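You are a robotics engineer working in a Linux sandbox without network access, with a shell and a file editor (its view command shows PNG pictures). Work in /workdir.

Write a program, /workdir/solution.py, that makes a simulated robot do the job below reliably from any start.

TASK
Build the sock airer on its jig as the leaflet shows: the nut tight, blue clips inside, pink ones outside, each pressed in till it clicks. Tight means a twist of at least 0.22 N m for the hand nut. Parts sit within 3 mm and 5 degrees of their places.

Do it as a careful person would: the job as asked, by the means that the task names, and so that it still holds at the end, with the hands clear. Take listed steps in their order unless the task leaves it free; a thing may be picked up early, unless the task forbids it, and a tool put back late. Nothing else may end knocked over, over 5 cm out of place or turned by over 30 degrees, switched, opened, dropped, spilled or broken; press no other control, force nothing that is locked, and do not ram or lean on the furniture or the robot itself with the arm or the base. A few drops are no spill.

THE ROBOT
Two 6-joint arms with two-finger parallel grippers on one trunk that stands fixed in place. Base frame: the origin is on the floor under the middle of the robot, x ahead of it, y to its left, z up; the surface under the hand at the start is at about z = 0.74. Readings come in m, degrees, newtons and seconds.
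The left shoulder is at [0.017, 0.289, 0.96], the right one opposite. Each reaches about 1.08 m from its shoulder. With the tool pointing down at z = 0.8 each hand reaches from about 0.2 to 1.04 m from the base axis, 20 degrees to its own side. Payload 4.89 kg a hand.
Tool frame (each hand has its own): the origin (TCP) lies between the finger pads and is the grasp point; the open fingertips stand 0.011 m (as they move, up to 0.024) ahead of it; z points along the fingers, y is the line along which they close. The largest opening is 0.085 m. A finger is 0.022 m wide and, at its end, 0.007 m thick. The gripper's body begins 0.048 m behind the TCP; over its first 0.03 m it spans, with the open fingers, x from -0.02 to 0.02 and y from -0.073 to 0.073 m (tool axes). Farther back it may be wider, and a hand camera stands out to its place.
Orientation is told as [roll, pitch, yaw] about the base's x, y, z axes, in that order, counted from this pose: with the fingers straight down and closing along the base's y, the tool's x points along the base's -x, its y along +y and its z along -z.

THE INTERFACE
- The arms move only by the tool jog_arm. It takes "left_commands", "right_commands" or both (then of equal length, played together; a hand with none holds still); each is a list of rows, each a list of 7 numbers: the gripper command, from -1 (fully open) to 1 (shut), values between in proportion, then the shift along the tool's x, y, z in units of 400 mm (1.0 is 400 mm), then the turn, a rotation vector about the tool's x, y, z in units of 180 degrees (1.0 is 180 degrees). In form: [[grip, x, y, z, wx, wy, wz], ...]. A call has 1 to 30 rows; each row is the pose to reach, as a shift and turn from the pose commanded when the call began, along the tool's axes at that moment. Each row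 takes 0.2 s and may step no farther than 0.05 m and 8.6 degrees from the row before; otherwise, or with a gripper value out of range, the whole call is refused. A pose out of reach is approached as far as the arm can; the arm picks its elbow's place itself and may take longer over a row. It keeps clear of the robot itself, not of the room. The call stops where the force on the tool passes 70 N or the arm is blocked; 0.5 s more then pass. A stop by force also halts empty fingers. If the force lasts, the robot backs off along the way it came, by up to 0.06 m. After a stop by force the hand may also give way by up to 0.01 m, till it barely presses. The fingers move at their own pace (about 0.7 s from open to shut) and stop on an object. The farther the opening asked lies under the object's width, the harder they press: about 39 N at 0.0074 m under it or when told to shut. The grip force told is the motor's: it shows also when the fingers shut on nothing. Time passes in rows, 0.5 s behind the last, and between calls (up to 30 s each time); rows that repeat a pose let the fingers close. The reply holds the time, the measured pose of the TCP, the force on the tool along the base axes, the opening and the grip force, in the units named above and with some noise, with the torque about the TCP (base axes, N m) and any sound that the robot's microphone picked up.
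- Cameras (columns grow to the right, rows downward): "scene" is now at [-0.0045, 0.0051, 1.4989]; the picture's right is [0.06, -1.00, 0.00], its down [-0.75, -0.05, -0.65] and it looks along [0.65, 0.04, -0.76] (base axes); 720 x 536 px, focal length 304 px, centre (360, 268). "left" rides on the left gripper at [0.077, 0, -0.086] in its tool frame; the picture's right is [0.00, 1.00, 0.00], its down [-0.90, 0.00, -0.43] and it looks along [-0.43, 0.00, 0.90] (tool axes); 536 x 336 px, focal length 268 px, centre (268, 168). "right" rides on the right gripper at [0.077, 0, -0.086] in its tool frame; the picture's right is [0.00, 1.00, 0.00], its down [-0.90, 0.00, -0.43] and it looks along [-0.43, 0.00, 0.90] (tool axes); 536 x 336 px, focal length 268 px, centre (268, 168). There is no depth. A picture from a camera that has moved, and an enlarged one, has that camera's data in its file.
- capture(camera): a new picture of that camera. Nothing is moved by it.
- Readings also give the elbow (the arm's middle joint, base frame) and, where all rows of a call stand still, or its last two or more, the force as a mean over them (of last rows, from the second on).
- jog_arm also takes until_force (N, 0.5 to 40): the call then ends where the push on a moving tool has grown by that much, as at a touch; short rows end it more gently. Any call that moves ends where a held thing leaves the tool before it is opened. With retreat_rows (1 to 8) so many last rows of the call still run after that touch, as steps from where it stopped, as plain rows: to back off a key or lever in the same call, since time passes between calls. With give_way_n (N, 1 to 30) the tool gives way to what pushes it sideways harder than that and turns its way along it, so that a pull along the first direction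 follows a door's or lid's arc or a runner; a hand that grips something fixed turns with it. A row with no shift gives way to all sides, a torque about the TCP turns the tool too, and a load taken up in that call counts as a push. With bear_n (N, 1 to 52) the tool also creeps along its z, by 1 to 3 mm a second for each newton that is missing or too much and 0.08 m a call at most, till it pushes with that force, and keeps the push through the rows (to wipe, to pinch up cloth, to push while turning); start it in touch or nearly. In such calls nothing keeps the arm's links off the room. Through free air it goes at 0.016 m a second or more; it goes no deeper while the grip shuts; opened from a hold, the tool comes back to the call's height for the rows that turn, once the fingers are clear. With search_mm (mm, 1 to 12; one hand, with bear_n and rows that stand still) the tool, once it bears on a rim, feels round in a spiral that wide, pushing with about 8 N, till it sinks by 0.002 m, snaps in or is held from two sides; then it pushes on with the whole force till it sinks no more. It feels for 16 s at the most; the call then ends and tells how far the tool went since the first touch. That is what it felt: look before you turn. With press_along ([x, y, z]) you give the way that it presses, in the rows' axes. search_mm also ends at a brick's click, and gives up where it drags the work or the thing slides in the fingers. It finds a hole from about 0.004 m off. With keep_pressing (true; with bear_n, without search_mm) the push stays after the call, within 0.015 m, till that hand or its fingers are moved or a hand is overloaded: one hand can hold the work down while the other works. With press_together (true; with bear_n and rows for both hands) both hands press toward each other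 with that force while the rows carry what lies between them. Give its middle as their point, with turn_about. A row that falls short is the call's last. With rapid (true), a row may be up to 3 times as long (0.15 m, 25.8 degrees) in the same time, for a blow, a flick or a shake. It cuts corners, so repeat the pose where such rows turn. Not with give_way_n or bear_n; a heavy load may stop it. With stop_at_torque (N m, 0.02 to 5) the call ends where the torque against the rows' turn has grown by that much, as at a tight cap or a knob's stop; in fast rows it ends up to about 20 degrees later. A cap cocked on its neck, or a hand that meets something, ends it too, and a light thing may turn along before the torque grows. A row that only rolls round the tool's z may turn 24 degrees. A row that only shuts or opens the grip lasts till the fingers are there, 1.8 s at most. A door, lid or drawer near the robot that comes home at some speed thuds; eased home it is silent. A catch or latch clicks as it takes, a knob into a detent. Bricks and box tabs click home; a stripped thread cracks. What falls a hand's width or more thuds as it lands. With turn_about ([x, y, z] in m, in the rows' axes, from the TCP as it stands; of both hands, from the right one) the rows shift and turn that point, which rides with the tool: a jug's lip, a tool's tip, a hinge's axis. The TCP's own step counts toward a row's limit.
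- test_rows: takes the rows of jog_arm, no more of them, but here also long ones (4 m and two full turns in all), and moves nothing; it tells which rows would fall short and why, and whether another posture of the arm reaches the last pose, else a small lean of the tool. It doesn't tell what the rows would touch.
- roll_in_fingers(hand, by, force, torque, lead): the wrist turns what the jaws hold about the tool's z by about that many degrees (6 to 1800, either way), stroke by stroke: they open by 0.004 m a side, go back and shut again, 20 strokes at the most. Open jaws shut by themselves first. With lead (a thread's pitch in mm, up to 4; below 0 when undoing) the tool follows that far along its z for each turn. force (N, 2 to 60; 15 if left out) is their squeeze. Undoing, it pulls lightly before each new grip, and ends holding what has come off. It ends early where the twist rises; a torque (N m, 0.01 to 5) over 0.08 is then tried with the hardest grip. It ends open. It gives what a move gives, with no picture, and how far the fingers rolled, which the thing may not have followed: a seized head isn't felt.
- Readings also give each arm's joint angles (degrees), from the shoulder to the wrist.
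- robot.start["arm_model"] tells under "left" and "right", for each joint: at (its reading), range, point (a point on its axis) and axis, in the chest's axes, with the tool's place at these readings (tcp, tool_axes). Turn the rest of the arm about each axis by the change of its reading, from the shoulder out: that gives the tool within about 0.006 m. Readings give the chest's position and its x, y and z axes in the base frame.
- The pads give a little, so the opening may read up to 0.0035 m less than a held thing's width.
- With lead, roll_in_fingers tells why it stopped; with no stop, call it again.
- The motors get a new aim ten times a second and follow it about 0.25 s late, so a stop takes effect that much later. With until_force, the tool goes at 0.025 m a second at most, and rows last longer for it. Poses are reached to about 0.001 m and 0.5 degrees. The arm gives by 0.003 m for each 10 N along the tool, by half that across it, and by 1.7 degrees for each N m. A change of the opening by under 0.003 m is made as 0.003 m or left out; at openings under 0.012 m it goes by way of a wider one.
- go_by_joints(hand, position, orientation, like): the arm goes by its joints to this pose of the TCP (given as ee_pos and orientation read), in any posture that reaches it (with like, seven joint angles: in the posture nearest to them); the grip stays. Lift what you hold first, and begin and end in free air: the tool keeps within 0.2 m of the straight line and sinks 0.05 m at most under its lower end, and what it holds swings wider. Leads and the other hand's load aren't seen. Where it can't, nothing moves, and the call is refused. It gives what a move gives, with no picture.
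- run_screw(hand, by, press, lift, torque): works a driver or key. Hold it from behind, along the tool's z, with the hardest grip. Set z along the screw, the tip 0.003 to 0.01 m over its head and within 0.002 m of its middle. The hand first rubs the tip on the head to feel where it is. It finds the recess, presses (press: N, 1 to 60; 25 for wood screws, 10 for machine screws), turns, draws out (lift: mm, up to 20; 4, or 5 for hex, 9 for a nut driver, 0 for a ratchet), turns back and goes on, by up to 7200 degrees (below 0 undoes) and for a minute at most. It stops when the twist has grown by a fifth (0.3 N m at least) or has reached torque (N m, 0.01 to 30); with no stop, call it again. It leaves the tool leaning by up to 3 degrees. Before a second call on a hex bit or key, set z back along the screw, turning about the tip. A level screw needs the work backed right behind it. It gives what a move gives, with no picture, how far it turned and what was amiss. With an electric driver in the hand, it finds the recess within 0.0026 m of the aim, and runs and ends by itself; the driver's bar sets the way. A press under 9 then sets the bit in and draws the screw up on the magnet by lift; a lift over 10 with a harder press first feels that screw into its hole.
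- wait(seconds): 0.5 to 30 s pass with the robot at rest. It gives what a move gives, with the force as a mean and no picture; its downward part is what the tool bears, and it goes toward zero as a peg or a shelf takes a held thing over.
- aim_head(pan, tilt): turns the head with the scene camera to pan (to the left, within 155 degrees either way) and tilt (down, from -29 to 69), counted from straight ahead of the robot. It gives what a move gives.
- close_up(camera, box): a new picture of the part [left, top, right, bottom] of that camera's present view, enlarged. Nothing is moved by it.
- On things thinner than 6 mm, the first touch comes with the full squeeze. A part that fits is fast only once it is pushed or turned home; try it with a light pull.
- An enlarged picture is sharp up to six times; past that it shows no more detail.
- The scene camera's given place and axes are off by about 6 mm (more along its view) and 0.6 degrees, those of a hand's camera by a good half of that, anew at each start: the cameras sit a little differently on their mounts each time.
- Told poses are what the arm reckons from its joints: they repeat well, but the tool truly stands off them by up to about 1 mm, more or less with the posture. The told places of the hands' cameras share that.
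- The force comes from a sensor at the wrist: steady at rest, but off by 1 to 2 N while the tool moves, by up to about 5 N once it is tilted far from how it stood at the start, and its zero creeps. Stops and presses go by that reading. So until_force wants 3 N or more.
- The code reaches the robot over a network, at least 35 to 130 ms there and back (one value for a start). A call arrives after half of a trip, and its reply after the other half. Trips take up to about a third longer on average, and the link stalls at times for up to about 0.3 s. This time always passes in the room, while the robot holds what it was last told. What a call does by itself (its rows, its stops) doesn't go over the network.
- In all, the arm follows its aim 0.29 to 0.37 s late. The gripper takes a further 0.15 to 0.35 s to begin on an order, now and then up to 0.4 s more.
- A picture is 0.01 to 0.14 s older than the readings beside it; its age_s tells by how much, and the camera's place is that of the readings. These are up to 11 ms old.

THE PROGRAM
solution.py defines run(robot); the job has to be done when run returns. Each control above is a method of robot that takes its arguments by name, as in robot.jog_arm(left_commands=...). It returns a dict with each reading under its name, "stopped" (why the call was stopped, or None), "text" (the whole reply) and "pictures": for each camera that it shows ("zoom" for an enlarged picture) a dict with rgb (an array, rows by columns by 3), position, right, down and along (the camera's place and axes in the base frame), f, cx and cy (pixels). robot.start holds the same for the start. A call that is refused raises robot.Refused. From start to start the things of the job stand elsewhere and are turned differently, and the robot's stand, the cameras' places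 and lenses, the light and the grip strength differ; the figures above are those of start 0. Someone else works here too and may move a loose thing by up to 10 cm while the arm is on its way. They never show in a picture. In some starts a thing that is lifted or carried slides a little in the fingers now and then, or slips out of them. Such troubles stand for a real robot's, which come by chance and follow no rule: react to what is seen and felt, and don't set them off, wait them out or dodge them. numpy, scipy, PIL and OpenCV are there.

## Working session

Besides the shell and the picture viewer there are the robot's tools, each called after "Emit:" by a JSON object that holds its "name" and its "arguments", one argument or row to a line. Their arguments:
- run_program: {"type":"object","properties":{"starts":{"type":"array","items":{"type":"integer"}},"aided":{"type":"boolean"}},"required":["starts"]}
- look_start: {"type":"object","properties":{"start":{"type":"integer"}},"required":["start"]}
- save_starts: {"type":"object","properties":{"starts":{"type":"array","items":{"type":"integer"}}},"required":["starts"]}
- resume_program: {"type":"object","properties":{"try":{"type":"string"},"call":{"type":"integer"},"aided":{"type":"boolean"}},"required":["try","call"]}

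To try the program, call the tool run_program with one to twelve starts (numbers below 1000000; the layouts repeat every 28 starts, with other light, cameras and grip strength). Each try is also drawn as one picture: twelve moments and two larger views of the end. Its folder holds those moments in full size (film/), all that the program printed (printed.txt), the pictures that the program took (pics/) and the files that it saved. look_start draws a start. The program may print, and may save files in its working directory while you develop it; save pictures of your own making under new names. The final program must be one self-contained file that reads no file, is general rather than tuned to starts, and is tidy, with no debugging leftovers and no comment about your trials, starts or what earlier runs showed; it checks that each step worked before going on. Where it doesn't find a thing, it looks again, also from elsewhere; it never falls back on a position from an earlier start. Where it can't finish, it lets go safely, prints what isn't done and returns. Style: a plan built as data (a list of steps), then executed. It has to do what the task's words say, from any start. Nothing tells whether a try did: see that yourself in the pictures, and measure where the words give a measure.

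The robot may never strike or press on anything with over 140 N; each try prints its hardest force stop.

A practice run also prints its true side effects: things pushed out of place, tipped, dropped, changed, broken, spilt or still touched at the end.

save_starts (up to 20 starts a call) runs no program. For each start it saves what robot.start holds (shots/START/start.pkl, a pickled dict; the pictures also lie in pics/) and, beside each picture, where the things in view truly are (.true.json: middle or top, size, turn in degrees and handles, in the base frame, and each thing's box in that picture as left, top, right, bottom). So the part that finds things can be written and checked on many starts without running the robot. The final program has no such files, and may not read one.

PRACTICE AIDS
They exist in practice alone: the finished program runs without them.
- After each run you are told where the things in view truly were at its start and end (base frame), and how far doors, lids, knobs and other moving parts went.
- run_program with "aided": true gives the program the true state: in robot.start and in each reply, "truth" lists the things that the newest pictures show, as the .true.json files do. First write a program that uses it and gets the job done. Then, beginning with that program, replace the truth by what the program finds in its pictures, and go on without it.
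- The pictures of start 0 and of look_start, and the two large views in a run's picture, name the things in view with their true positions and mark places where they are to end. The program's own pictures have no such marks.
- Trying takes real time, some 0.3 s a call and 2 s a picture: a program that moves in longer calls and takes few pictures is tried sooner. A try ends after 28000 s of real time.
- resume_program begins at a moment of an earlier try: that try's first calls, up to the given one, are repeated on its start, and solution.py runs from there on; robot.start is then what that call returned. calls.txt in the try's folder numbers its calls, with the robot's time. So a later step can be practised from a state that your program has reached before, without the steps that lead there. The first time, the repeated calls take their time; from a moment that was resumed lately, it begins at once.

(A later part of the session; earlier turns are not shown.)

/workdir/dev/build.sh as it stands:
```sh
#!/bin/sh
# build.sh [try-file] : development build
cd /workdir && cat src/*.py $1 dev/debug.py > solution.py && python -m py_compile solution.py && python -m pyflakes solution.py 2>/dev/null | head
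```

```bash
cd /workdir && cat src/70_steps.py src/80_plan.py dev/debug.py dev/sum.py
```

```text
# ---------------------------------------------------------------- the steps

NUT_SEAT = shift(z=ARM_HEIGHT + NUT_HEIGHT)
NUT_TORQUE = 0.3                  # N m, a safe margin over the 0.22 that is asked for


def arm_seat(slot):
    return SLOTS[slot] @ shift(PIN_RADIUS - PIN_HOLE, 0, ARM_HEIGHT)


def fit_arm(bench, slot):
    """Puts an arm on a pin of the hub."""
    seat = arm_seat(slot)
    hand, _ = fetch(bench, ARM, "green", bench.jig.pose @ seat)
    arm = hand.load
    engage(bench, hand, bench.jig, seat, 4, PIN_HEIGHT, 7 * MM)
    release(hand)
    view = hand.snap(arm.points).behind(bench.solids([arm]))
    arm.pose, seen = fit([view], ARM, "green", bench.jig.pose @ seat, play_on(UP, 20, 10))
    if seen < 0.6 or apart(arm.pose, bench.jig.pose @ seat)[0] > 3 * MM:
        bench.forget(arm)
        raise Trouble("the arm does not lie in its place")
    arm.fixed, bench.built["arm", slot] = True, arm


def roll_nut(bench, hand, degrees):
    """Turns the nut between the fingers, lets go and measures its height; returns whether it met the torque."""
    nut, hand.load = bench.built["nut"], None
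    for _ in range(int(np.ceil(abs(degrees) / 900))):
        stopped = hand.order(bench.robot.roll_in_fingers, hand=hand.name, by=int(np.clip(degrees, -900, 900)),
                             lead=NUT_PITCH * np.sign(degrees), torque=NUT_TORQUE if degrees > 0 else 2 * NUT_TORQUE)
        if stopped:
            break
    hand.opening = hand.width
    hand.grip(NUT.width + SLACK)
    hand.move(raised(hand.pose, 0.04), 0.008)
    T, seen = fit([hand.snap(nut.points)], NUT, "yellow", nut.pose, (2, 2, 5, 2, 2, 0.01), 4 * MM)
    if seen < 0.5:
        raise Trouble("the nut is not made out on the stud")
    nut.pose = T
    return "torque" in (stopped or "")


def start_nut(bench):
    """Sets the nut on the stud and gives it its first turn."""
    if "nut" not in bench.built:
        hand, way = fetch(bench, NUT, "yellow", bench.jig.pose @ NUT_SEAT)
        nut = hand.load
        engage(bench, hand, bench.jig, NUT_SEAT @ way, 4, STUD_HEIGHT - ARM_HEIGHT, 3.5 * MM)
        nut.pose, nut.fixed, bench.built["nut"] = hand.load_pose, True, nut
        roll_nut(bench, hand, 360)


def turn_nut(bench, degrees):
    """Takes the nut on the stud anew and turns it; returns whether it met the torque."""
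    knob = bench.built["nut"].pose[2, 3] - NUT.handle[2]
    place = np.r_[bench.jig.pose[:2, 3], knob + FINGERTIP + 3 * MM]
    hand = bench.nearer_hand(place)
    over = hand.posed(place + UP * 0.025, -UP, 0)
    hand.grip(NUT.width + SLACK)
    bench.go(hand, over)
    hand.settle(over)
    hand.feel(-UP * 0.025, 5, 3 * MM)
    return roll_nut(bench, hand, degrees)


def tighten_nut(bench):
    """Runs the nut down on the arms until it takes the torque; one that sticks on the way is turned back."""
    tight = turn_nut(bench, 4500)
    high = bench.built["nut"].pose[2, 3] - (bench.jig.pose @ NUT_SEAT)[2, 3]
    if tight and high > 2 * MM:
        turn_nut(bench, -360)
    if not tight or high > 2 * MM:
        raise Trouble(f"the nut is {'stuck' if tight else 'loose'}, {high / MM:.0f} mm over the arms")


def survey(bench):
    """Measures all arms from above; returns the view and how far the airer is turned from its place."""
    arms = [bench.built["arm", slot] for slot in range(6)]
    points = np.vstack([part.points for part in bench.built.values()])
    hand = bench.nearer_hand(points.mean(0))
    bench.go(hand, bench.viewpoint(hand, points, 0.36))
    hand.grip(FULL_OPENING)
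    view = hand.snap(points, 0.015)
    for arm in arms:
        clear = view.behind(bench.solids([arm, bench.jig], 2 * MM))
        guess = clear.best_of(ARM, "green", [bench.swung(arm.pose, angle) for angle in span(6, 0.5)], 1 * MM)
        T, seen = fit([clear], ARM, "green", guess, (0.01, *KNOWN[1:]))
        if seen < 0.5:
            raise Trouble("an arm is not made out on the jig")
        arm.pose = T
    return view, np.mean([bearing(apply(inv(bench.home @ slot) @ arm.pose, (0.05, 0, 0))) for slot, arm in zip(SLOTS, arms)])


def square_up(bench):
    """The hub has some play in the jig: pushes an arm until the airer is turned as the hub was found."""
    gap = 0.01
    for _ in range(4):
        _, angle = survey(bench)
        if abs(angle) < 0.5:
            return
        spots = [bench.built["arm", slot].pose @ shift(0.024, 0, FINGERTIP - 0.008) @ turn("z", yaw) @ DOWNWARD
                 for slot in range(6) for yaw in (0, 180)]
        hand = bench.nearer_hand(bench.jig.pose[:3, 3])
        astride = max(spots, key=lambda T: hand.spare_reach(T) - 1e-3 * abs(hand.roll(T)))
        hand.grip(ARM.width + 2 * gap)
        bench.go(hand, raised(astride, 0.07))
        if not hand.feel(-UP * 0.07, 5, 4 * MM):
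            swing = bench.swung(astride, -angle)[:3, 3] - astride[:3, 3]
            hand.feel(swing + unit(swing) * gap, 5, 1 * MM)
            hand.move(astride)
        hand.move(raised(hand.pose, 0.07))


def press_home(bench, clip):
    """Pushes on a clip with the shut fingertips, which can bear harder than a grip."""
    hand = bench.grasp.hand
    over, lowest = fingertip_on(clip.pose[:3, 3] + UP * 0.006, clip.pose @ inv(bench.grasp.hold))
    bench.go(hand, raised(over, 0.006))
    hand.grip(0)
    hand.settle(over, lowest)
    for force in (30, 40):
        if "snap" not in hand.heard:
            hand.feel(-UP * 0.04, force, 2 * MM)
    hand.move(raised(over, 0.01))
    if "snap" not in hand.heard:
        raise Trouble(f"the {clip} does not click")


def fit_clip(bench, colour, slot):
    """Sets a clip in its hole and presses it till it clicks."""
    arm, seat = bench.built["arm", slot], shift(CLIP_HOLES[colour], 0, CLIP_HEIGHT)
    if (colour, slot) not in bench.built:
        hand, way = fetch(bench, CLIP, colour, arm.pose @ seat)
        clip, hand.heard = hand.load, ""
        engage(bench, hand, arm, seat @ way, 7, CLIP_STUD, 3.5 * MM)
        for force in (19, 26):
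            if "snap" not in hand.heard:
                hand.feel(-UP * 0.021, force, 1 * MM)
        if "snap" not in hand.heard and not caught(hand):
            raise Trouble(f"the {clip} is not in its hole")
        release(hand)
        clip.pose, clip.fixed, bench.built[colour, slot] = arm.pose @ seat @ way, True, clip
    if "snap" not in bench.grasp.hand.heard:
        press_home(bench, bench.built[colour, slot])


# ---------------------------------------------------------------- the plan

PLAN = (
    [("find the jig", find_jig)]
    + [(f"calibrate the {side} camera", calibrate, side) for side in ("left", "right")]
    + [("measure the leaflet", measure_leaflet), ("find the parts", find_parts)]
    + [(f"fit arm {slot + 1}", fit_arm, slot) for slot in range(6)]
    + [("start the nut", start_nut), ("tighten the nut", tighten_nut), ("square up the airer", square_up)]
    + [(f"fit {colour} clip {slot + 1}", fit_clip, colour, slot) for colour in ("blue", "pink") for slot in range(6)]
    + [("square up the airer again", square_up)]
)
ATTEMPTS = 4


def recover(bench):
    """After a trouble: notes a part that a hand has lost, and puts aside one that it still holds."""
    for hand in bench.hands:
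        hand.pause()
        if hand.load and holds(hand):
            put_aside(bench, hand)
        if hand.load:
            hand.load.pose = (hand.load.pose + hand.load_pose) / 2
            bench.forget(hand.load)
            hand.load = None


def attempt(bench, name, action, *arguments):
    """Tries a step once; returns whether it worked."""
    try:
        action(bench, *arguments)
    except Trouble as trouble:
        print(f"{name}: {trouble}")
        return False
    return True


def clear_hands(bench):
    for hand in bench.hands:
        bench.park(hand)


def run(robot):
    bench = Bench(robot)
    for number, step in enumerate(PLAN):
        for _ in range(ATTEMPTS):
            if attempt(bench, *step):
                break
            any(attempt(bench, "free the hands", recover) for _ in range(ATTEMPTS))
        else:
            attempt(bench, "clear the hands", clear_hands)
            print("Not done:", ", ".join(step[0] for step in PLAN[number:]))
            return
    clear_hands(bench)
    print("The airer is built.")


# ---- development hooks
import pickle, time
np.set_printoptions(suppress=True, precision=2, linewidth=200)
DBG = dict(n=0, views=[], fits=[], quiet=False)
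_log = open('log.txt', 'w')
def log(*a):
    print(*a, file=_log); _log.flush()
def fmt(T):
    return '[%.1f %.1f %.1f | %.2f %.2f %.2f]' % (*(T[:3, 3] * 1000), *Rotation.from_matrix(T[:3, :3]).as_euler('xyz', degrees=True))
_vinit = View.__init__
def _init(self, picture, *a, **k):
    _vinit(self, picture, *a, **k); self.picture = picture
View.__init__ = _init
_fit = fit
def fit(views, shape, colour, T, play, *a, **k):
    R, seen = _fit(views, shape, colour, T, play, *a, **k)
    if len(views) > 1: return R, seen
    _record(views[0], shape, colour, T, play, a, k, R, seen)
    return R, seen
def _record(self, shape, colour, T, play, a, k, R, seen):
    DBG['n'] += 1
    pts = self.edges(shape, R)[0]
    log('  fit', DBG['n'], shape.name, colour, fmt(R), 'seen %.2f of %d' % (seen, len(pts)), 'f %.0f' % self.f)
    if not any(v is self.picture for v in DBG['views']): DBG['views'].append(self.picture)
    DBG['fits'].append(dict(n=DBG['n'], picture=self.picture, grey=self.grey, camera=self.camera, blockers=self.blockers, shape=shape.name, colour=colour, T=T, play=play, a=a, k=k, R=R, seen=seen))
_make_out = make_out
def make_out(views, shape, colour, lump):
    R, seen = _make_out(views, shape, colour, lump)
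    log('MAKE_OUT', shape.name, len(lump), fmt(principal_pose(lump)), '->', fmt(R), 'seen %.2f' % seen)
    for v in views: _record(v, shape, colour, R, None, (), {}, R, seen)
    near(R[:3, 3])
    return R, seen
def near(p):
    for t in DBG.get('truth') or []:
        if np.linalg.norm(np.subtract(t['centre'], p)) < 0.045: log('   TRUTH', t['name'], t['centre'], t['yaw'], 'tilt', t.get('tilt'), t['foot_top_z'])
_play = Hand.play
def _play2(self, path, **o):
    r = _play(self, path, **o)
    if DBG['quiet'] and not r: return r
    extra = [l for l in self.reading['text'].split('\n') if not l.startswith(('t:', 'left_', 'right_', 'left j', 'right j', 'chest', 'head'))]
    log('    t%.1f' % self.reading['t'], self.name[0], len(path), o or '', self.read('ee_pos'), self.read('orientation'), 'F', self.read('ft_force'), 'w', self.read('grip_width'), self.read('finger_force'), ' | '.join(extra)[:400].replace("the force on the tool changed by as much as was asked; the commanded pose now lies on the row's line, as far along as the tool got", 'touch'))
    return r
Hand.play = _play2
_settle = Hand.settle
def _settle2(self, goal, key=(0, 0, 0)):
    n = self.robot.calls; DBG['quiet'] = True
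    try: _settle(self, goal, key)
    finally: DBG['quiet'] = False
    log('    settle x%d' % (self.robot.calls - n), self.read('ee_pos'), self.read('orientation'), 'key err', 1000 * (apply(self.pose, key) - apply(goal, key)), 'ang %.2f' % apart(self.pose, goal)[1])
Hand.settle = _settle2
_solve = solve_mount
def solve_mount(views, poses, level=None):
    j, m = _solve(views, poses, level); log('MOUNT jig', fmt(j), 'err', fmt(inv(CAMERA_MOUNT) @ m), len(views)); return j, m
def _wrap(name, before=None, after=None):
    f = globals()[name]
    def g(*a, **k):
        if before: log(name.upper(), before(*a, **k))
        r = f(*a, **k)
        if after: log(name.upper(), '->', after(r, *a, **k))
        return r
    globals()[name] = g
_wrap('take_stock', after=lambda r, b, v: ' '.join('%s%d' % (c[0] + s.name[0], len(b.loose(s, c))) for s, c in [*COUNTS, (BOARD, 'wood')]))
def fmt_grasp(g):
    return 'cost %.0f %s %s at %s tool %s hold %s rolls %.0f %.0f spare %.3f %.3f' % (g.cost, g.hand.name, g.part, fmt(g.part.pose), fmt(g.tool @ DOWNWARD), fmt(g.hold @ DOWNWARD), g.hand.roll(g.tool), g.hand.roll(g.goal @ inv(g.hold)), g.hand.spare_reach(g.tool), g.hand.spare_reach(g.goal @ inv(g.hold)))
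_wrap('choose_grasp', after=lambda r, *a, **k: r and fmt_grasp(r) + ('' if r.final else ' STAGED ' + fmt(r.goal)))
_wrap('drag', before=lambda b, p: fmt(p.pose), after=lambda r, b, p: '%s %s' % (r, fmt(p.pose)))
_wrap('put_aside', before=lambda b, h: str(h.load))
_wrap('press_home', before=lambda b, c: str(c))
_wrap('examine', before=lambda b, s, c, p: '%s %s' % (c, p * 1000))
_wrap('measure_leaflet', before=lambda b: b.leaflet is not None and fmt(b.leaflet), after=lambda r, b: '%s %s' % (b.leaflet is not None and fmt(b.leaflet), b.doubt))
_wrap('carve', after=lambda r, *a: len(r))
_wrap('lookout', after=lambda r, b, h, base, over, m: 1000 * apply(inv(over), r[:3, 3]))
_wrap('measure_hold', before=None, after=lambda r, h, *a: fmt(h.hold @ DOWNWARD) + ' key %s' % (apply(h.hold, h.load.shape.key) * 1000))
_wrap('pick', after=lambda r, b, g: 'moved' if not g.hand.load else fmt(g.hand.hold @ DOWNWARD) + ' key %s' % (apply(g.hand.hold, g.part.shape.key) * 1000))
_wrap('line_up', after=lambda r, b, h, base, seat, *a: 'in seat frame %s key err %s' % (fmt(inv(base.pose @ seat) @ h.pose @ h.hold), 1000 * (apply(inv(base.pose @ seat) @ h.pose @ h.hold, h.load.shape.key) - h.load.shape.key)))
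_wrap('engage', after=lambda r, b, h, base, seat, *a: fmt(inv(base.pose @ seat) @ h.pose @ h.hold))
_wrap('survey', after=lambda r, b: '%.2f ' % r[1] + ' '.join(fmt(inv(b.home @ arm_seat(k)) @ b.built['arm', k].pose) for k in range(6)))
def odd():
    for t in DBG.get('truth') or []:
        if t.get('tilt', 0) > 2 or .748 < t['foot_top_z'][0] < .816 or t['foot_top_z'][0] > .823: log('   TRUTH', t['name'], t['centre'], t['yaw'], 'tilt', t.get('tilt'), t['foot_top_z'])
_tinit = Trouble.__init__
def _t2(self, *a):
    _tinit(self, *a); log('TROUBLE', *a); odd()
Trouble.__init__ = _t2
import io, zlib, base64
_CK = {}
_CLS = dict(Grasp=Grasp, Bench=Bench, Hand=Hand, Part=Part, View=View, **{'S' + s.name: s for s in list(globals().values()) if isinstance(s, Shape)})
class _Robot:
    def __init__(self, robot): self._r = robot; self.calls = globals().get('CKPT_CALL', 0)
    def __getattr__(self, name):
        f = getattr(self._r, name)
        if name in ('start', 'Refused'): return f
        def g(**k):
            self.calls += 1
            r = f(**k)
            if name not in ('jog_arm', 'capture', 'close_up', 'wait', 'aim_head'):
                log('    CALL', name, k, ' | '.join(l for l in r['text'].split('\n') if not l.startswith(('t:', 'left_', 'right_', 'left j', 'right j', 'chest', 'head'))), *[r.get(k.get('hand', 'left') + '_' + w) for w in ('ee_pos', 'orientation', 'ft_force', 'wrist_torque', 'grip_width')])
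            if r.get('truth'): DBG['truth'] = r['truth']
            return r
        return g
def checkpoint(bench, label):
    class P(pickle.Pickler):
        def persistent_id(self, o):
            if isinstance(o, _Robot): return 'robot'
            if isinstance(o, np.ndarray) and o.size > 100000: return ('zeros', o.shape)
            for k, v in _CLS.items():
                if v is o: return k
    f = io.BytesIO(); P(f, protocol=2).dump(bench)
    _CK[bench.robot.calls] = (label, zlib.compress(f.getvalue())); log('CHECKPOINT', bench.robot.calls, label)
    pickle.dump(_CK, open('checkpoints.pkl', 'wb'))
def restore(robot):
    class U(pickle.Unpickler):
        def persistent_load(self, k):
            return robot if k == 'robot' else np.zeros(k[1], np.float32) if isinstance(k, tuple) else _CLS[k]
    bench = U(io.BytesIO(zlib.decompress(base64.b64decode(CKPT)))).load()
    r = robot.wait(seconds=0.5)
    for h in bench.hands: h.reading = r
    return bench
def final_truth(robot):
    b = DBG.get('bench')
    if not (b and DBG.get('truth') and b.home is not None): return
    robot.capture(camera='scene')
    rows = []
    for t in DBG['truth']:
        p = apply(inv(b.home), t['centre']); k = int(np.round(bearing(p) / 60)) % 6
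        q = apply(inv(SLOTS[k]), p) * 1000; yaw = (t['yaw'] - bearing((b.home @ SLOTS[k])[:3, 0]) + 90) % 180 - 90
        rows.append((t['name'], round(q[0] / 20), k, '%s%d(%.0f %.1f %.0f y%.0f t%s)' % (t['name'][-4:].strip(), k, *q, yaw, t.get('tilt', 0))))
    log('FINAL', ' '.join(r[-1] for r in sorted(rows)))
def _step(name, action):
    def g(b, *a):
        DBG['bench'] = b
        checkpoint(b, name); return action(b, *a)
    return g
PLAN = [(s[0], _step(s[0], globals()[s[1].__name__]), *s[2:]) for s in PLAN]
_run = run
def run(robot):
    robot = _Robot(robot)
    t0 = time.time(); c0 = time.process_time()
    try:
        _run(robot)
        final_truth(robot)
    except Exception as e:
        import traceback; log(traceback.format_exc()); print('CRASH', repr(e))
    finally:
        log('REAL %.0f s, cpu %.0f s' % (time.time() - t0, time.process_time() - c0))
        for p in DBG['views']:
            if 'png' not in p: p['png'] = cv2.imencode('.jpg', p['rgb'][..., ::-1], [cv2.IMWRITE_JPEG_QUALITY, 96, cv2.IMWRITE_JPEG_SAMPLING_FACTOR, cv2.IMWRITE_JPEG_SAMPLING_FACTOR_444])[1]
        slim = {id(p): {k: v for k, v in p.items() if k != 'rgb'} for p in DBG['views']}
        pickle.dump([dict(f, picture=slim[id(f['picture'])], blockers=[b.astype(np.float32) for b in f['blockers']]) for f in DBG['fits']], open('fits.pkl', 'wb'))
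import sys,re,glob
# sum.py run-prefix : short account of each try
for d in sorted(glob.glob('/workdir/runs/%s*'%sys.argv[1]), key=lambda d:int(d.split('start')[-1])):
    try: L=open(d+'/log.txt').read().split('\n')
    except FileNotFoundError: print(d,'no log'); continue
    step=''; out=[]; picks=0; lines=0; snaps=[]; ff=[]; sv=[]
    def flush():
        if picks>1 or lines>1: out.append('%s: %dp %dl'%(step,picks,lines))
    for l in L:
        if l.startswith('CHECKPOINT'):
            flush(); step=l[11:].replace('fit ','').replace('clip ',''); picks=lines=0
        elif l.startswith('PICK ->'): picks+=1
        elif l.startswith('LINE_UP ->'): lines+=1
        elif l.startswith('TROUBLE'): out.append('%s !! %s'%(step,re.sub(r'the \w+ hand did not get where it was sent: |; the commanded.*','',l[8:])[:90]))
        elif l.startswith(('DRAG ->','PUT_ASIDE','PRESS_HOME')): out.append('%s %s'%(step,l[:14]))
        elif l.startswith('MAKE_OUT'): out.append('%s found %s'%(step,l.split('->')[1]))
        elif 'STAGED' in l: out.append('%s staged'%step)
        elif l.startswith('SURVEY'): sv.append(l.split()[2])
        elif l.startswith('Traceback'): out.append('CRASH')
        m=re.search(r"until_force': (\d+).*heard: snap",l)
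        if m: snaps.append(m[1])
        elif 'heard' in l: out.append('%s %s'%(step,re.search(r'heard[^|]*',l)[0][:30]))
        m=re.search(r" w 0\.01[0-9]+ ([\d.]+)",l)
        if m: ff.append(float(m[1]))
    print(d.split('/')[-1],'last:',step,'| grip %.0f'%(sorted(ff)[len(ff)//2] if ff else 0),'| snaps',' '.join(snaps),'| survey',' '.join(sv),'|',L[-2])
    for o in out: print('    ',o)
```

```bash
cd /workdir && dev/build.sh && ls runs | tail -3
```

```text
022_start8
022_start9
023_start11
```

Emit:
{"name": "run_program", "arguments": {
  "starts": [4,5,7,9,11,12,15,18],
  "aided": true
}}

```text
start 4: the program ran to its end; ended at 2223 s after 1049 calls; force stops 0; side effects: none; picture: runs/024_start4/film.png
truly, at the start (base frame, m): airer arm middle [0.537, 0.1, 0.747], turned 4.0 degrees; airer arm middle [0.677, 0.156, 0.747], turned 13.0 degrees; airer arm middle [0.596, 0.277, 0.747], turned -1.0 degrees; airer arm middle [0.71, 0.227, 0.747], turned 13.0 degrees; airer arm middle [0.45, 0.029, 0.747], turned -23.0 degrees; airer arm middle [0.712, 0.368, 0.747], turned -51.0 degrees; sock clip middle [0.788, -0.36, 0.778], turned 34.0 degrees; sock clip middle [0.745, -0.39, 0.778], turned 34.0 degrees; sock clip middle [0.677, -0.381, 0.778], turned 34.0 degrees; sock clip middle [0.762, -0.322, 0.778], turned 34.0 degrees; sock clip middle [0.625, -0.305, 0.778], turned 34.0 degrees; sock clip middle [0.651, -0.343, 0.778], turned 34.0 degrees; sock clip middle [0.668, -0.276, 0.778], turned 34.0 degrees; sock clip middle [0.72, -0.352, 0.778], turned 34.0 degrees; sock clip middle [0.736, -0.284, 0.778], turned 34.0 degrees; sock clip middle [0.694, -0.314, 0.778], turned 34.0 degrees
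truly, at the end (base frame, m): airer arm middle [0.696, -0.14, 0.825], turned -28.0 degrees; airer arm middle [0.695, -0.059, 0.825], turned 31.0 degrees; airer arm middle [0.554, -0.061, 0.825], turned 152.0 degrees; airer arm middle [0.555, -0.141, 0.825], turned -149.0 degrees; airer arm middle [0.625, -0.02, 0.825], turned 91.0 degrees; airer arm middle [0.626, -0.181, 0.825], turned -89.0 degrees; sock clip middle [0.625, -0.178, 0.854], turned 91.0 degrees; sock clip middle [0.558, -0.139, 0.854], turned 31.0 degrees; sock clip middle [0.557, -0.062, 0.854], turned 151.0 degrees; sock clip middle [0.693, -0.061, 0.854], turned 31.0 degrees; sock clip middle [0.693, -0.138, 0.854], turned -29.0 degrees; sock clip middle [0.625, -0.023, 0.854], turned 91.0 degrees; sock clip middle [0.665, -0.275, 0.778], turned 34.0 degrees; sock clip middle [0.624, 0.031, 0.854], turned 92.0 degrees; sock clip middle [0.74, -0.164, 0.854], turned -29.0 degrees; sock clip middle [0.739, -0.033, 0.854], turned 31.0 degrees
start the nut: the nut is not made out on the stud
tighten the nut: the nut is not made out on the stud
fit pink clip 3: the pink clip is not in its hole
fit pink clip 3: the pink clip is not in its hole
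fit pink clip 3: the pink clip is not in its hole
fit pink clip 5: no hand can take the pink clip to its place
fit pink clip 5: no hand can take the pink clip to its place
fit pink clip 5: no hand can take the pink clip to its place
fit pink clip 5: no hand can take the pink clip to its place
Not done: fit pink clip 5, fit pink clip 6, square up the airer again

start 5: the program ran to its end; ended at 960 s after 364 calls; force stops 0; side effects: none; picture: runs/024_start5/film.png
truly, at the start (base frame, m): airer arm middle [0.829, 0.167, 0.747], turned -4.0 degrees; airer arm middle [0.847, 0.313, 0.747], turned -80.0 degrees; airer arm middle [0.779, 0.274, 0.747], turned -87.0 degrees; airer arm middle [0.587, 0.338, 0.747], turned 18.0 degrees; airer arm middle [0.651, 0.202, 0.747], turned -144.0 degrees; airer arm middle [0.688, 0.443, 0.747], turned -67.0 degrees; sock clip middle [0.694, -0.308, 0.778], turned -37.0 degrees; sock clip middle [0.653, -0.277, 0.778], turned -37.0 degrees; sock clip middle [0.638, -0.209, 0.778], turned -37.0 degrees; sock clip middle [0.722, -0.271, 0.778], turned -37.0 degrees; sock clip middle [0.693, -0.135, 0.778], turned -37.0 degrees; sock clip middle [0.666, -0.172, 0.778], turned -37.0 degrees; sock clip middle [0.735, -0.166, 0.778], turned -37.0 degrees; sock clip middle [0.68, -0.24, 0.778], turned -37.0 degrees; sock clip middle [0.749, -0.234, 0.778], turned -37.0 degrees; sock clip middle [0.708, -0.203, 0.778], turned -37.0 degrees
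truly, at the end (base frame, m): airer arm middle [0.777, -0.082, 0.825], turned -87.0 degrees; airer arm middle [0.775, 0.08, 0.825], turned 91.0 degrees; airer arm middle [0.845, 0.041, 0.825], turned 30.0 degrees; airer arm middle [0.705, 0.04, 0.825], turned 150.0 degrees; airer arm middle [0.845, -0.042, 0.825], turned -31.0 degrees; airer arm middle [0.706, -0.042, 0.825], turned -148.0 degrees; sock clip middle [0.708, -0.041, 0.854], turned 32.0 degrees; sock clip middle [0.708, 0.038, 0.854], turned -29.0 degrees; sock clip middle [0.842, 0.04, 0.854], turned 30.0 degrees; sock clip middle [0.775, 0.077, 0.854], turned -89.0 degrees; sock clip middle [0.693, -0.135, 0.778], turned -37.0 degrees; sock clip middle [0.842, -0.041, 0.854], turned -31.0 degrees; sock clip middle [0.735, -0.166, 0.778], turned -37.0 degrees; sock clip middle [0.68, -0.24, 0.778], turned -37.0 degrees; sock clip middle [0.749, -0.234, 0.778], turned -37.0 degrees; sock clip middle [0.708, -0.203, 0.778], turned -37.0 degrees
start the nut: the yellow nut is not made out in the fingers
start the nut: the yellow nut is not made out in the fingers
fit blue clip 6: no hand can take the blue clip to its place
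fit blue clip 6: no hand can take the blue clip to its place
fit blue clip 6: no hand can take the blue clip to its place
fit blue clip 6: no hand can take the blue clip to its place
Not done: fit blue clip 6, fit pink clip 1, fit pink clip 2, fit pink clip 3, fit pink clip 4, fit pink clip 5, fit pink clip 6, square up the airer again

start 7: the program ran to its end; ended at 1938 s after 904 calls; force stops 0; side effects: none; picture: runs/024_start7/film.png
truly, at the start (base frame, m): airer arm middle [0.688, 0.349, 0.747], turned -12.0 degrees; airer arm middle [0.877, 0.137, 0.747], turned 40.0 degrees; airer arm middle [0.764, 0.231, 0.747], turned 8.0 degrees; airer arm middle [0.91, 0.28, 0.747], turned 28.0 degrees; airer arm middle [0.675, 0.086, 0.747], turned 57.0 degrees; airer arm middle [0.789, 0.419, 0.747], turned 78.0 degrees; sock clip middle [0.807, -0.415, 0.778], turned -13.0 degrees; sock clip middle [0.756, -0.404, 0.778], turned -13.0 degrees; sock clip middle [0.716, -0.347, 0.778], turned -13.0 degrees; sock clip middle [0.817, -0.37, 0.778], turned -13.0 degrees; sock clip middle [0.736, -0.258, 0.778], turned -13.0 degrees; sock clip middle [0.726, -0.303, 0.778], turned -13.0 degrees; sock clip middle [0.787, -0.269, 0.778], turned -13.0 degrees; sock clip middle [0.766, -0.359, 0.778], turned -13.0 degrees; sock clip middle [0.827, -0.326, 0.778], turned -13.0 degrees; sock clip middle [0.777, -0.314, 0.778], turned -13.0 degrees
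truly, at the end (base frame, m): airer arm middle [0.824, -0.132, 0.825], turned -90.0 degrees; airer arm middle [0.825, 0.03, 0.825], turned 91.0 degrees; airer arm middle [0.755, -0.01, 0.825], turned 150.0 degrees; airer arm middle [0.754, -0.091, 0.825], turned -150.0 degrees; airer arm middle [0.895, -0.091, 0.825], turned -29.0 degrees; airer arm middle [0.895, -0.011, 0.825], turned 30.0 degrees; sock clip middle [0.892, -0.089, 0.854], turned -29.0 degrees; sock clip middle [0.824, -0.129, 0.854], turned 90.0 degrees; sock clip middle [0.758, -0.011, 0.854], turned -29.0 degrees; sock clip middle [0.757, -0.089, 0.854], turned 30.0 degrees; sock clip middle [0.892, -0.012, 0.854], turned 30.0 degrees; sock clip middle [0.825, 0.027, 0.854], turned 90.0 degrees; sock clip middle [0.939, 0.015, 0.854], turned -150.0 degrees; sock clip middle [0.64, 0.128, 0.746], turned 0.0 degrees; sock clip middle [0.71, -0.116, 0.854], turned 30.0 degrees; sock clip middle [0.711, 0.015, 0.854], turned -30.0 degrees
fit arm 6: the green arm did not come up
start the nut: the yellow nut is not made out in the fingers
fit pink clip 5: the right hand did not get where it was sent: stopped in row 10 (right hand): the held thing left the tool; the commanded pose is now the measured one
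fit pink clip 5: no hand can take the pink clip to its place
fit pink clip 5: no hand can take the pink clip to its place
fit pink clip 5: no hand can take the pink clip to its place
Not done: fit pink clip 5, fit pink clip 6, square up the airer again

start 9: the program ran to its end; ended at 640 s after 249 calls; force stops 0; side effects: none; picture: runs/024_start9/film.png
truly, at the start (base frame, m): airer arm middle [0.575, 0.164, 0.747], turned 171.0 degrees; airer arm middle [0.787, 0.206, 0.747], turned 147.0 degrees; airer arm middle [0.815, 0.277, 0.747], turned 2.0 degrees; airer arm middle [0.959, -0.037, 0.747], turned -32.0 degrees; airer arm middle [0.723, 0.373, 0.747], turned 153.0 degrees; airer arm middle [0.841, 0.394, 0.747], turned -114.0 degrees; sock clip middle [0.795, -0.349, 0.778], turned -15.0 degrees; sock clip middle [0.744, -0.336, 0.778], turned -15.0 degrees; sock clip middle [0.706, -0.278, 0.778], turned -15.0 degrees; sock clip middle [0.806, -0.305, 0.778], turned -15.0 degrees; sock clip middle [0.729, -0.189, 0.778], turned -15.0 degrees; sock clip middle [0.717, -0.234, 0.778], turned -15.0 degrees; sock clip middle [0.779, -0.203, 0.778], turned -15.0 degrees; sock clip middle [0.756, -0.292, 0.778], turned -15.0 degrees; sock clip middle [0.818, -0.26, 0.778], turned -15.0 degrees; sock clip middle [0.767, -0.247, 0.778], turned -15.0 degrees
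truly, at the end (base frame, m): airer arm middle [0.705, 0.041, 0.825], turned 150.0 degrees; airer arm middle [0.845, 0.04, 0.825], turned 30.0 degrees; airer arm middle [0.775, 0.081, 0.825], turned 90.0 degrees; airer arm middle [0.845, -0.041, 0.825], turned -31.0 degrees; airer arm middle [0.705, -0.04, 0.825], turned -151.0 degrees; airer arm middle [0.775, -0.081, 0.825], turned -91.0 degrees; sock clip middle [0.795, -0.349, 0.778], turned -15.0 degrees; sock clip middle [0.744, -0.336, 0.778], turned -15.0 degrees; sock clip middle [0.706, -0.278, 0.778], turned -15.0 degrees; sock clip middle [0.806, -0.305, 0.778], turned -15.0 degrees; sock clip middle [0.729, -0.189, 0.778], turned -15.0 degrees; sock clip middle [0.717, -0.234, 0.778], turned -15.0 degrees; sock clip middle [0.779, -0.203, 0.778], turned -15.0 degrees; sock clip middle [0.756, -0.292, 0.778], turned -15.0 degrees; sock clip middle [0.818, -0.26, 0.778], turned -15.0 degrees; sock clip middle [0.767, -0.247, 0.778], turned -15.0 degrees
start the nut: the left hand did not get where it was sent: stopped in row 10 (left hand): the held thing left the tool; the commanded pose is now the measured one
start the nut: no hand can take the yellow nut to its place
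start the nut: no hand can take the yellow nut to its place
start the nut: no hand can take the yellow nut to its place
Not done: start the nut, tighten the nut, square up the airer, fit blue clip 1, fit blue clip 2, fit blue clip 3, fit blue clip 4, fit blue clip 5, fit blue clip 6, fit pink clip 1, fit pink clip 2, fit pink clip 3, fit pink clip 4, fit pink clip 5, fit pink clip 6, square up the airer again

start 11: the program ran to its end; ended at 567 s after 232 calls; force stops 0; side effects: none; picture: runs/024_start11/film.png
truly, at the start (base frame, m): airer arm middle [0.777, 0.11, 0.747], turned -14.0 degrees; airer arm middle [0.584, 0.169, 0.747], turned -159.0 degrees; airer arm middle [0.522, 0.03, 0.747], turned -176.0 degrees; airer arm middle [0.728, 0.189, 0.747], turned -151.0 degrees; airer arm middle [0.69, 0.356, 0.747], turned 85.0 degrees; airer arm middle [0.562, 0.339, 0.747], turned 84.0 degrees; sock clip middle [0.719, -0.455, 0.778], turned -34.0 degrees; sock clip middle [0.676, -0.426, 0.778], turned -34.0 degrees; sock clip middle [0.659, -0.358, 0.778], turned -34.0 degrees; sock clip middle [0.745, -0.417, 0.778], turned -34.0 degrees; sock clip middle [0.711, -0.282, 0.778], turned -34.0 degrees; sock clip middle [0.685, -0.32, 0.778], turned -34.0 degrees; sock clip middle [0.754, -0.312, 0.778], turned -34.0 degrees; sock clip middle [0.702, -0.388, 0.778], turned -34.0 degrees; sock clip middle [0.771, -0.379, 0.778], turned -34.0 degrees; sock clip middle [0.728, -0.35, 0.778], turned -34.0 degrees
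truly, at the end (base frame, m): airer arm middle [0.795, -0.091, 0.825], turned -30.0 degrees; airer arm middle [0.724, 0.03, 0.825], turned 90.0 degrees; airer arm middle [0.654, -0.01, 0.825], turned 151.0 degrees; airer arm middle [0.794, -0.009, 0.825], turned 31.0 degrees; airer arm middle [0.724, -0.131, 0.825], turned -90.0 degrees; airer arm middle [0.655, -0.091, 0.825], turned -150.0 degrees; sock clip middle [0.719, -0.455, 0.778], turned -34.0 degrees; sock clip middle [0.676, -0.426, 0.778], turned -34.0 degrees; sock clip middle [0.659, -0.358, 0.778], turned -34.0 degrees; sock clip middle [0.745, -0.417, 0.778], turned -34.0 degrees; sock clip middle [0.711, -0.282, 0.778], turned -34.0 degrees; sock clip middle [0.685, -0.32, 0.778], turned -34.0 degrees; sock clip middle [0.754, -0.312, 0.778], turned -34.0 degrees; sock clip middle [0.702, -0.388, 0.778], turned -34.0 degrees; sock clip middle [0.771, -0.379, 0.778], turned -34.0 degrees; sock clip middle [0.728, -0.35, 0.778], turned -34.0 degrees
start the nut: the yellow nut is not made out in the fingers
start the nut: no hand can take the yellow nut to its place
start the nut: no hand can take the yellow nut to its place
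start the nut: no hand can take the yellow nut to its place
Not done: start the nut, tighten the nut, square up the airer, fit blue clip 1, fit blue clip 2, fit blue clip 3, fit blue clip 4, fit blue clip 5, fit blue clip 6, fit pink clip 1, fit pink clip 2, fit pink clip 3, fit pink clip 4, fit pink clip 5, fit pink clip 6, square up the airer again

start 12: the program ran to its end; ended at 584 s after 276 calls; force stops 0; side effects: none; picture: runs/024_start12/film.png
truly, at the start (base frame, m): airer arm middle [0.612, 0.179, 0.747], turned 143.0 degrees; airer arm middle [0.78, 0.449, 0.747], turned -33.0 degrees; airer arm middle [0.625, 0.273, 0.747], turned 22.0 degrees; airer arm middle [0.653, 0.36, 0.747], turned 168.0 degrees; airer arm middle [0.884, 0.334, 0.747], turned 62.0 degrees; airer arm middle [0.772, 0.186, 0.747], turned -81.0 degrees; sock clip middle [0.776, -0.335, 0.778], turned 3.0 degrees; sock clip middle [0.724, -0.338, 0.778], turned 3.0 degrees; sock clip middle [0.669, -0.295, 0.778], turned 3.0 degrees; sock clip middle [0.773, -0.289, 0.778], turned 3.0 degrees; sock clip middle [0.664, -0.203, 0.778], turned 3.0 degrees; sock clip middle [0.667, -0.249, 0.778], turned 3.0 degrees; sock clip middle [0.716, -0.2, 0.778], turned 3.0 degrees; sock clip middle [0.721, -0.292, 0.778], turned 3.0 degrees; sock clip middle [0.771, -0.243, 0.778], turned 3.0 degrees; sock clip middle [0.719, -0.246, 0.778], turned 3.0 degrees
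truly, at the end (base frame, m): airer arm middle [0.846, 0.04, 0.825], turned 30.0 degrees; airer arm middle [0.777, -0.082, 0.825], turned -89.0 degrees; airer arm middle [0.775, 0.08, 0.825], turned 90.0 degrees; airer arm middle [0.705, 0.039, 0.825], turned 150.0 degrees; airer arm middle [0.706, -0.042, 0.825], turned -150.0 degrees; airer arm middle [0.846, -0.041, 0.825], turned -30.0 degrees; sock clip middle [0.776, -0.335, 0.778], turned 3.0 degrees; sock clip middle [0.724, -0.338, 0.778], turned 3.0 degrees; sock clip middle [0.669, -0.295, 0.778], turned 3.0 degrees; sock clip middle [0.773, -0.289, 0.778], turned 3.0 degrees; sock clip middle [0.664, -0.203, 0.778], turned 3.0 degrees; sock clip middle [0.667, -0.249, 0.778], turned 3.0 degrees; sock clip middle [0.716, -0.2, 0.778], turned 3.0 degrees; sock clip middle [0.721, -0.292, 0.778], turned 3.0 degrees; sock clip middle [0.771, -0.243, 0.778], turned 3.0 degrees; sock clip middle [0.719, -0.246, 0.778], turned 3.0 degrees
start the nut: the yellow nut is not made out in the fingers
start the nut: the yellow nut is not made out in the fingers
start the nut: the yellow nut is not made out in the fingers
start the nut: the yellow nut is not made out in the fingers
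Not done: start the nut, tighten the nut, square up the airer, fit blue clip 1, fit blue clip 2, fit blue clip 3, fit blue clip 4, fit blue clip 5, fit blue clip 6, fit pink clip 1, fit pink clip 2, fit pink clip 3, fit pink clip 4, fit pink clip 5, fit pink clip 6, square up the airer again

start 15: the program ran to its end; ended at 791 s after 398 calls; force stops 0; side effects: none; picture: runs/024_start15/film.png
truly, at the start (base frame, m): airer arm middle [0.691, 0.172, 0.747], turned -174.0 degrees; airer arm middle [0.523, 0.421, 0.747], turned -153.0 degrees; airer arm middle [0.653, 0.243, 0.747], turned 26.0 degrees; airer arm middle [0.615, 0.31, 0.747], turned 2.0 degrees; airer arm middle [0.759, 0.345, 0.747], turned 7.0 degrees; airer arm middle [0.74, 0.464, 0.747], turned -133.0 degrees; sock clip middle [0.662, -0.361, 0.778], turned -28.0 degrees; sock clip middle [0.616, -0.336, 0.778], turned -28.0 degrees; sock clip middle [0.593, -0.271, 0.778], turned -28.0 degrees; sock clip middle [0.684, -0.321, 0.778], turned -28.0 degrees; sock clip middle [0.636, -0.19, 0.778], turned -28.0 degrees; sock clip middle [0.615, -0.231, 0.778], turned -28.0 degrees; sock clip middle [0.682, -0.215, 0.778], turned -28.0 degrees; sock clip middle [0.638, -0.296, 0.778], turned -28.0 degrees; sock clip middle [0.706, -0.28, 0.778], turned -28.0 degrees; sock clip middle [0.66, -0.256, 0.778], turned -28.0 degrees
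truly, at the end (base frame, m): airer arm middle [0.676, -0.081, 0.825], turned -90.0 degrees; airer arm middle [0.605, 0.04, 0.825], turned 150.0 degrees; airer arm middle [0.746, -0.041, 0.825], turned -30.0 degrees; airer arm middle [0.746, 0.04, 0.825], turned 30.0 degrees; airer arm middle [0.674, 0.081, 0.825], turned 91.0 degrees; airer arm middle [0.605, -0.042, 0.825], turned -149.0 degrees; sock clip middle [0.662, -0.361, 0.778], turned -28.0 degrees; sock clip middle [0.616, -0.336, 0.778], turned -28.0 degrees; sock clip middle [0.593, -0.271, 0.778], turned -28.0 degrees; sock clip middle [0.684, -0.321, 0.778], turned -28.0 degrees; sock clip middle [0.636, -0.19, 0.778], turned -28.0 degrees; sock clip middle [0.615, -0.231, 0.778], turned -28.0 degrees; sock clip middle [0.682, -0.215, 0.778], turned -28.0 degrees; sock clip middle [0.638, -0.296, 0.778], turned -28.0 degrees; sock clip middle [0.706, -0.28, 0.778], turned -28.0 degrees; sock clip middle [0.66, -0.256, 0.778], turned -28.0 degrees
fit arm 2: the left hand did not get where it was sent: stopped in row 1 (left hand): the held thing left the tool; the commanded pose is now the measured one
start the nut: the yellow nut is not made out in the fingers
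start the nut: the yellow nut is not made out in the fingers
start the nut: the yellow nut is not made out in the fingers
start the nut: the yellow nut is not made out in the fingers
Not done: start the nut, tighten the nut, square up the airer, fit blue clip 1, fit blue clip 2, fit blue clip 3, fit blue clip 4, fit blue clip 5, fit blue clip 6, fit pink clip 1, fit pink clip 2, fit pink clip 3, fit pink clip 4, fit pink clip 5, fit pink clip 6, square up the airer again

start 18: the program ran to its end; ended at 1179 s after 489 calls; force stops 0; side effects: none; picture: runs/024_start18/film.png
truly, at the start (base frame, m): airer arm middle [0.638, 0.127, 0.747], turned -173.0 degrees; airer arm middle [0.903, 0.283, 0.747], turned 111.0 degrees; airer arm middle [0.607, 0.222, 0.747], turned 174.0 degrees; airer arm middle [0.856, 0.471, 0.747], turned 144.0 degrees; airer arm middle [0.743, 0.377, 0.747], turned -177.0 degrees; airer arm middle [0.781, 0.319, 0.747], turned -13.0 degrees; sock clip middle [0.735, -0.263, 0.778], turned 31.0 degrees; sock clip middle [0.691, -0.289, 0.778], turned 31.0 degrees; sock clip middle [0.623, -0.276, 0.778], turned 31.0 degrees; sock clip middle [0.712, -0.223, 0.778], turned 31.0 degrees; sock clip middle [0.576, -0.197, 0.778], turned 31.0 degrees; sock clip middle [0.599, -0.237, 0.778], turned 31.0 degrees; sock clip middle [0.62, -0.171, 0.778], turned 31.0 degrees; sock clip middle [0.667, -0.25, 0.778], turned 31.0 degrees; sock clip middle [0.688, -0.184, 0.778], turned 31.0 degrees; sock clip middle [0.644, -0.21, 0.778], turned 31.0 degrees
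truly, at the end (base frame, m): airer arm middle [0.773, 0.08, 0.825], turned 92.0 degrees; airer arm middle [0.844, 0.041, 0.825], turned 32.0 degrees; airer arm middle [0.845, -0.04, 0.825], turned -29.0 degrees; airer arm middle [0.777, -0.081, 0.825], turned -88.0 degrees; airer arm middle [0.704, 0.038, 0.825], turned 152.0 degrees; airer arm middle [0.705, -0.043, 0.825], turned -148.0 degrees; sock clip middle [0.841, 0.039, 0.854], turned 32.0 degrees; sock clip middle [0.708, -0.041, 0.854], turned 31.0 degrees; sock clip middle [0.777, -0.078, 0.854], turned 92.0 degrees; sock clip middle [0.843, -0.039, 0.854], turned -29.0 degrees; sock clip middle [0.773, 0.077, 0.854], turned 92.0 degrees; sock clip middle [0.706, 0.037, 0.854], turned -28.0 degrees; sock clip middle [0.772, 0.131, 0.854], turned 92.0 degrees; sock clip middle [0.662, -0.069, 0.854], turned 31.0 degrees; sock clip middle [0.89, -0.065, 0.854], turned -29.0 degrees; sock clip middle [0.659, 0.062, 0.854], turned -28.0 degrees
square up the airer again: an arm is not made out on the jig
square up the airer again: an arm is not made out on the jig
square up the airer again: an arm is not made out on the jig
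square up the airer again: an arm is not made out on the jig
Not done: square up the airer again
```

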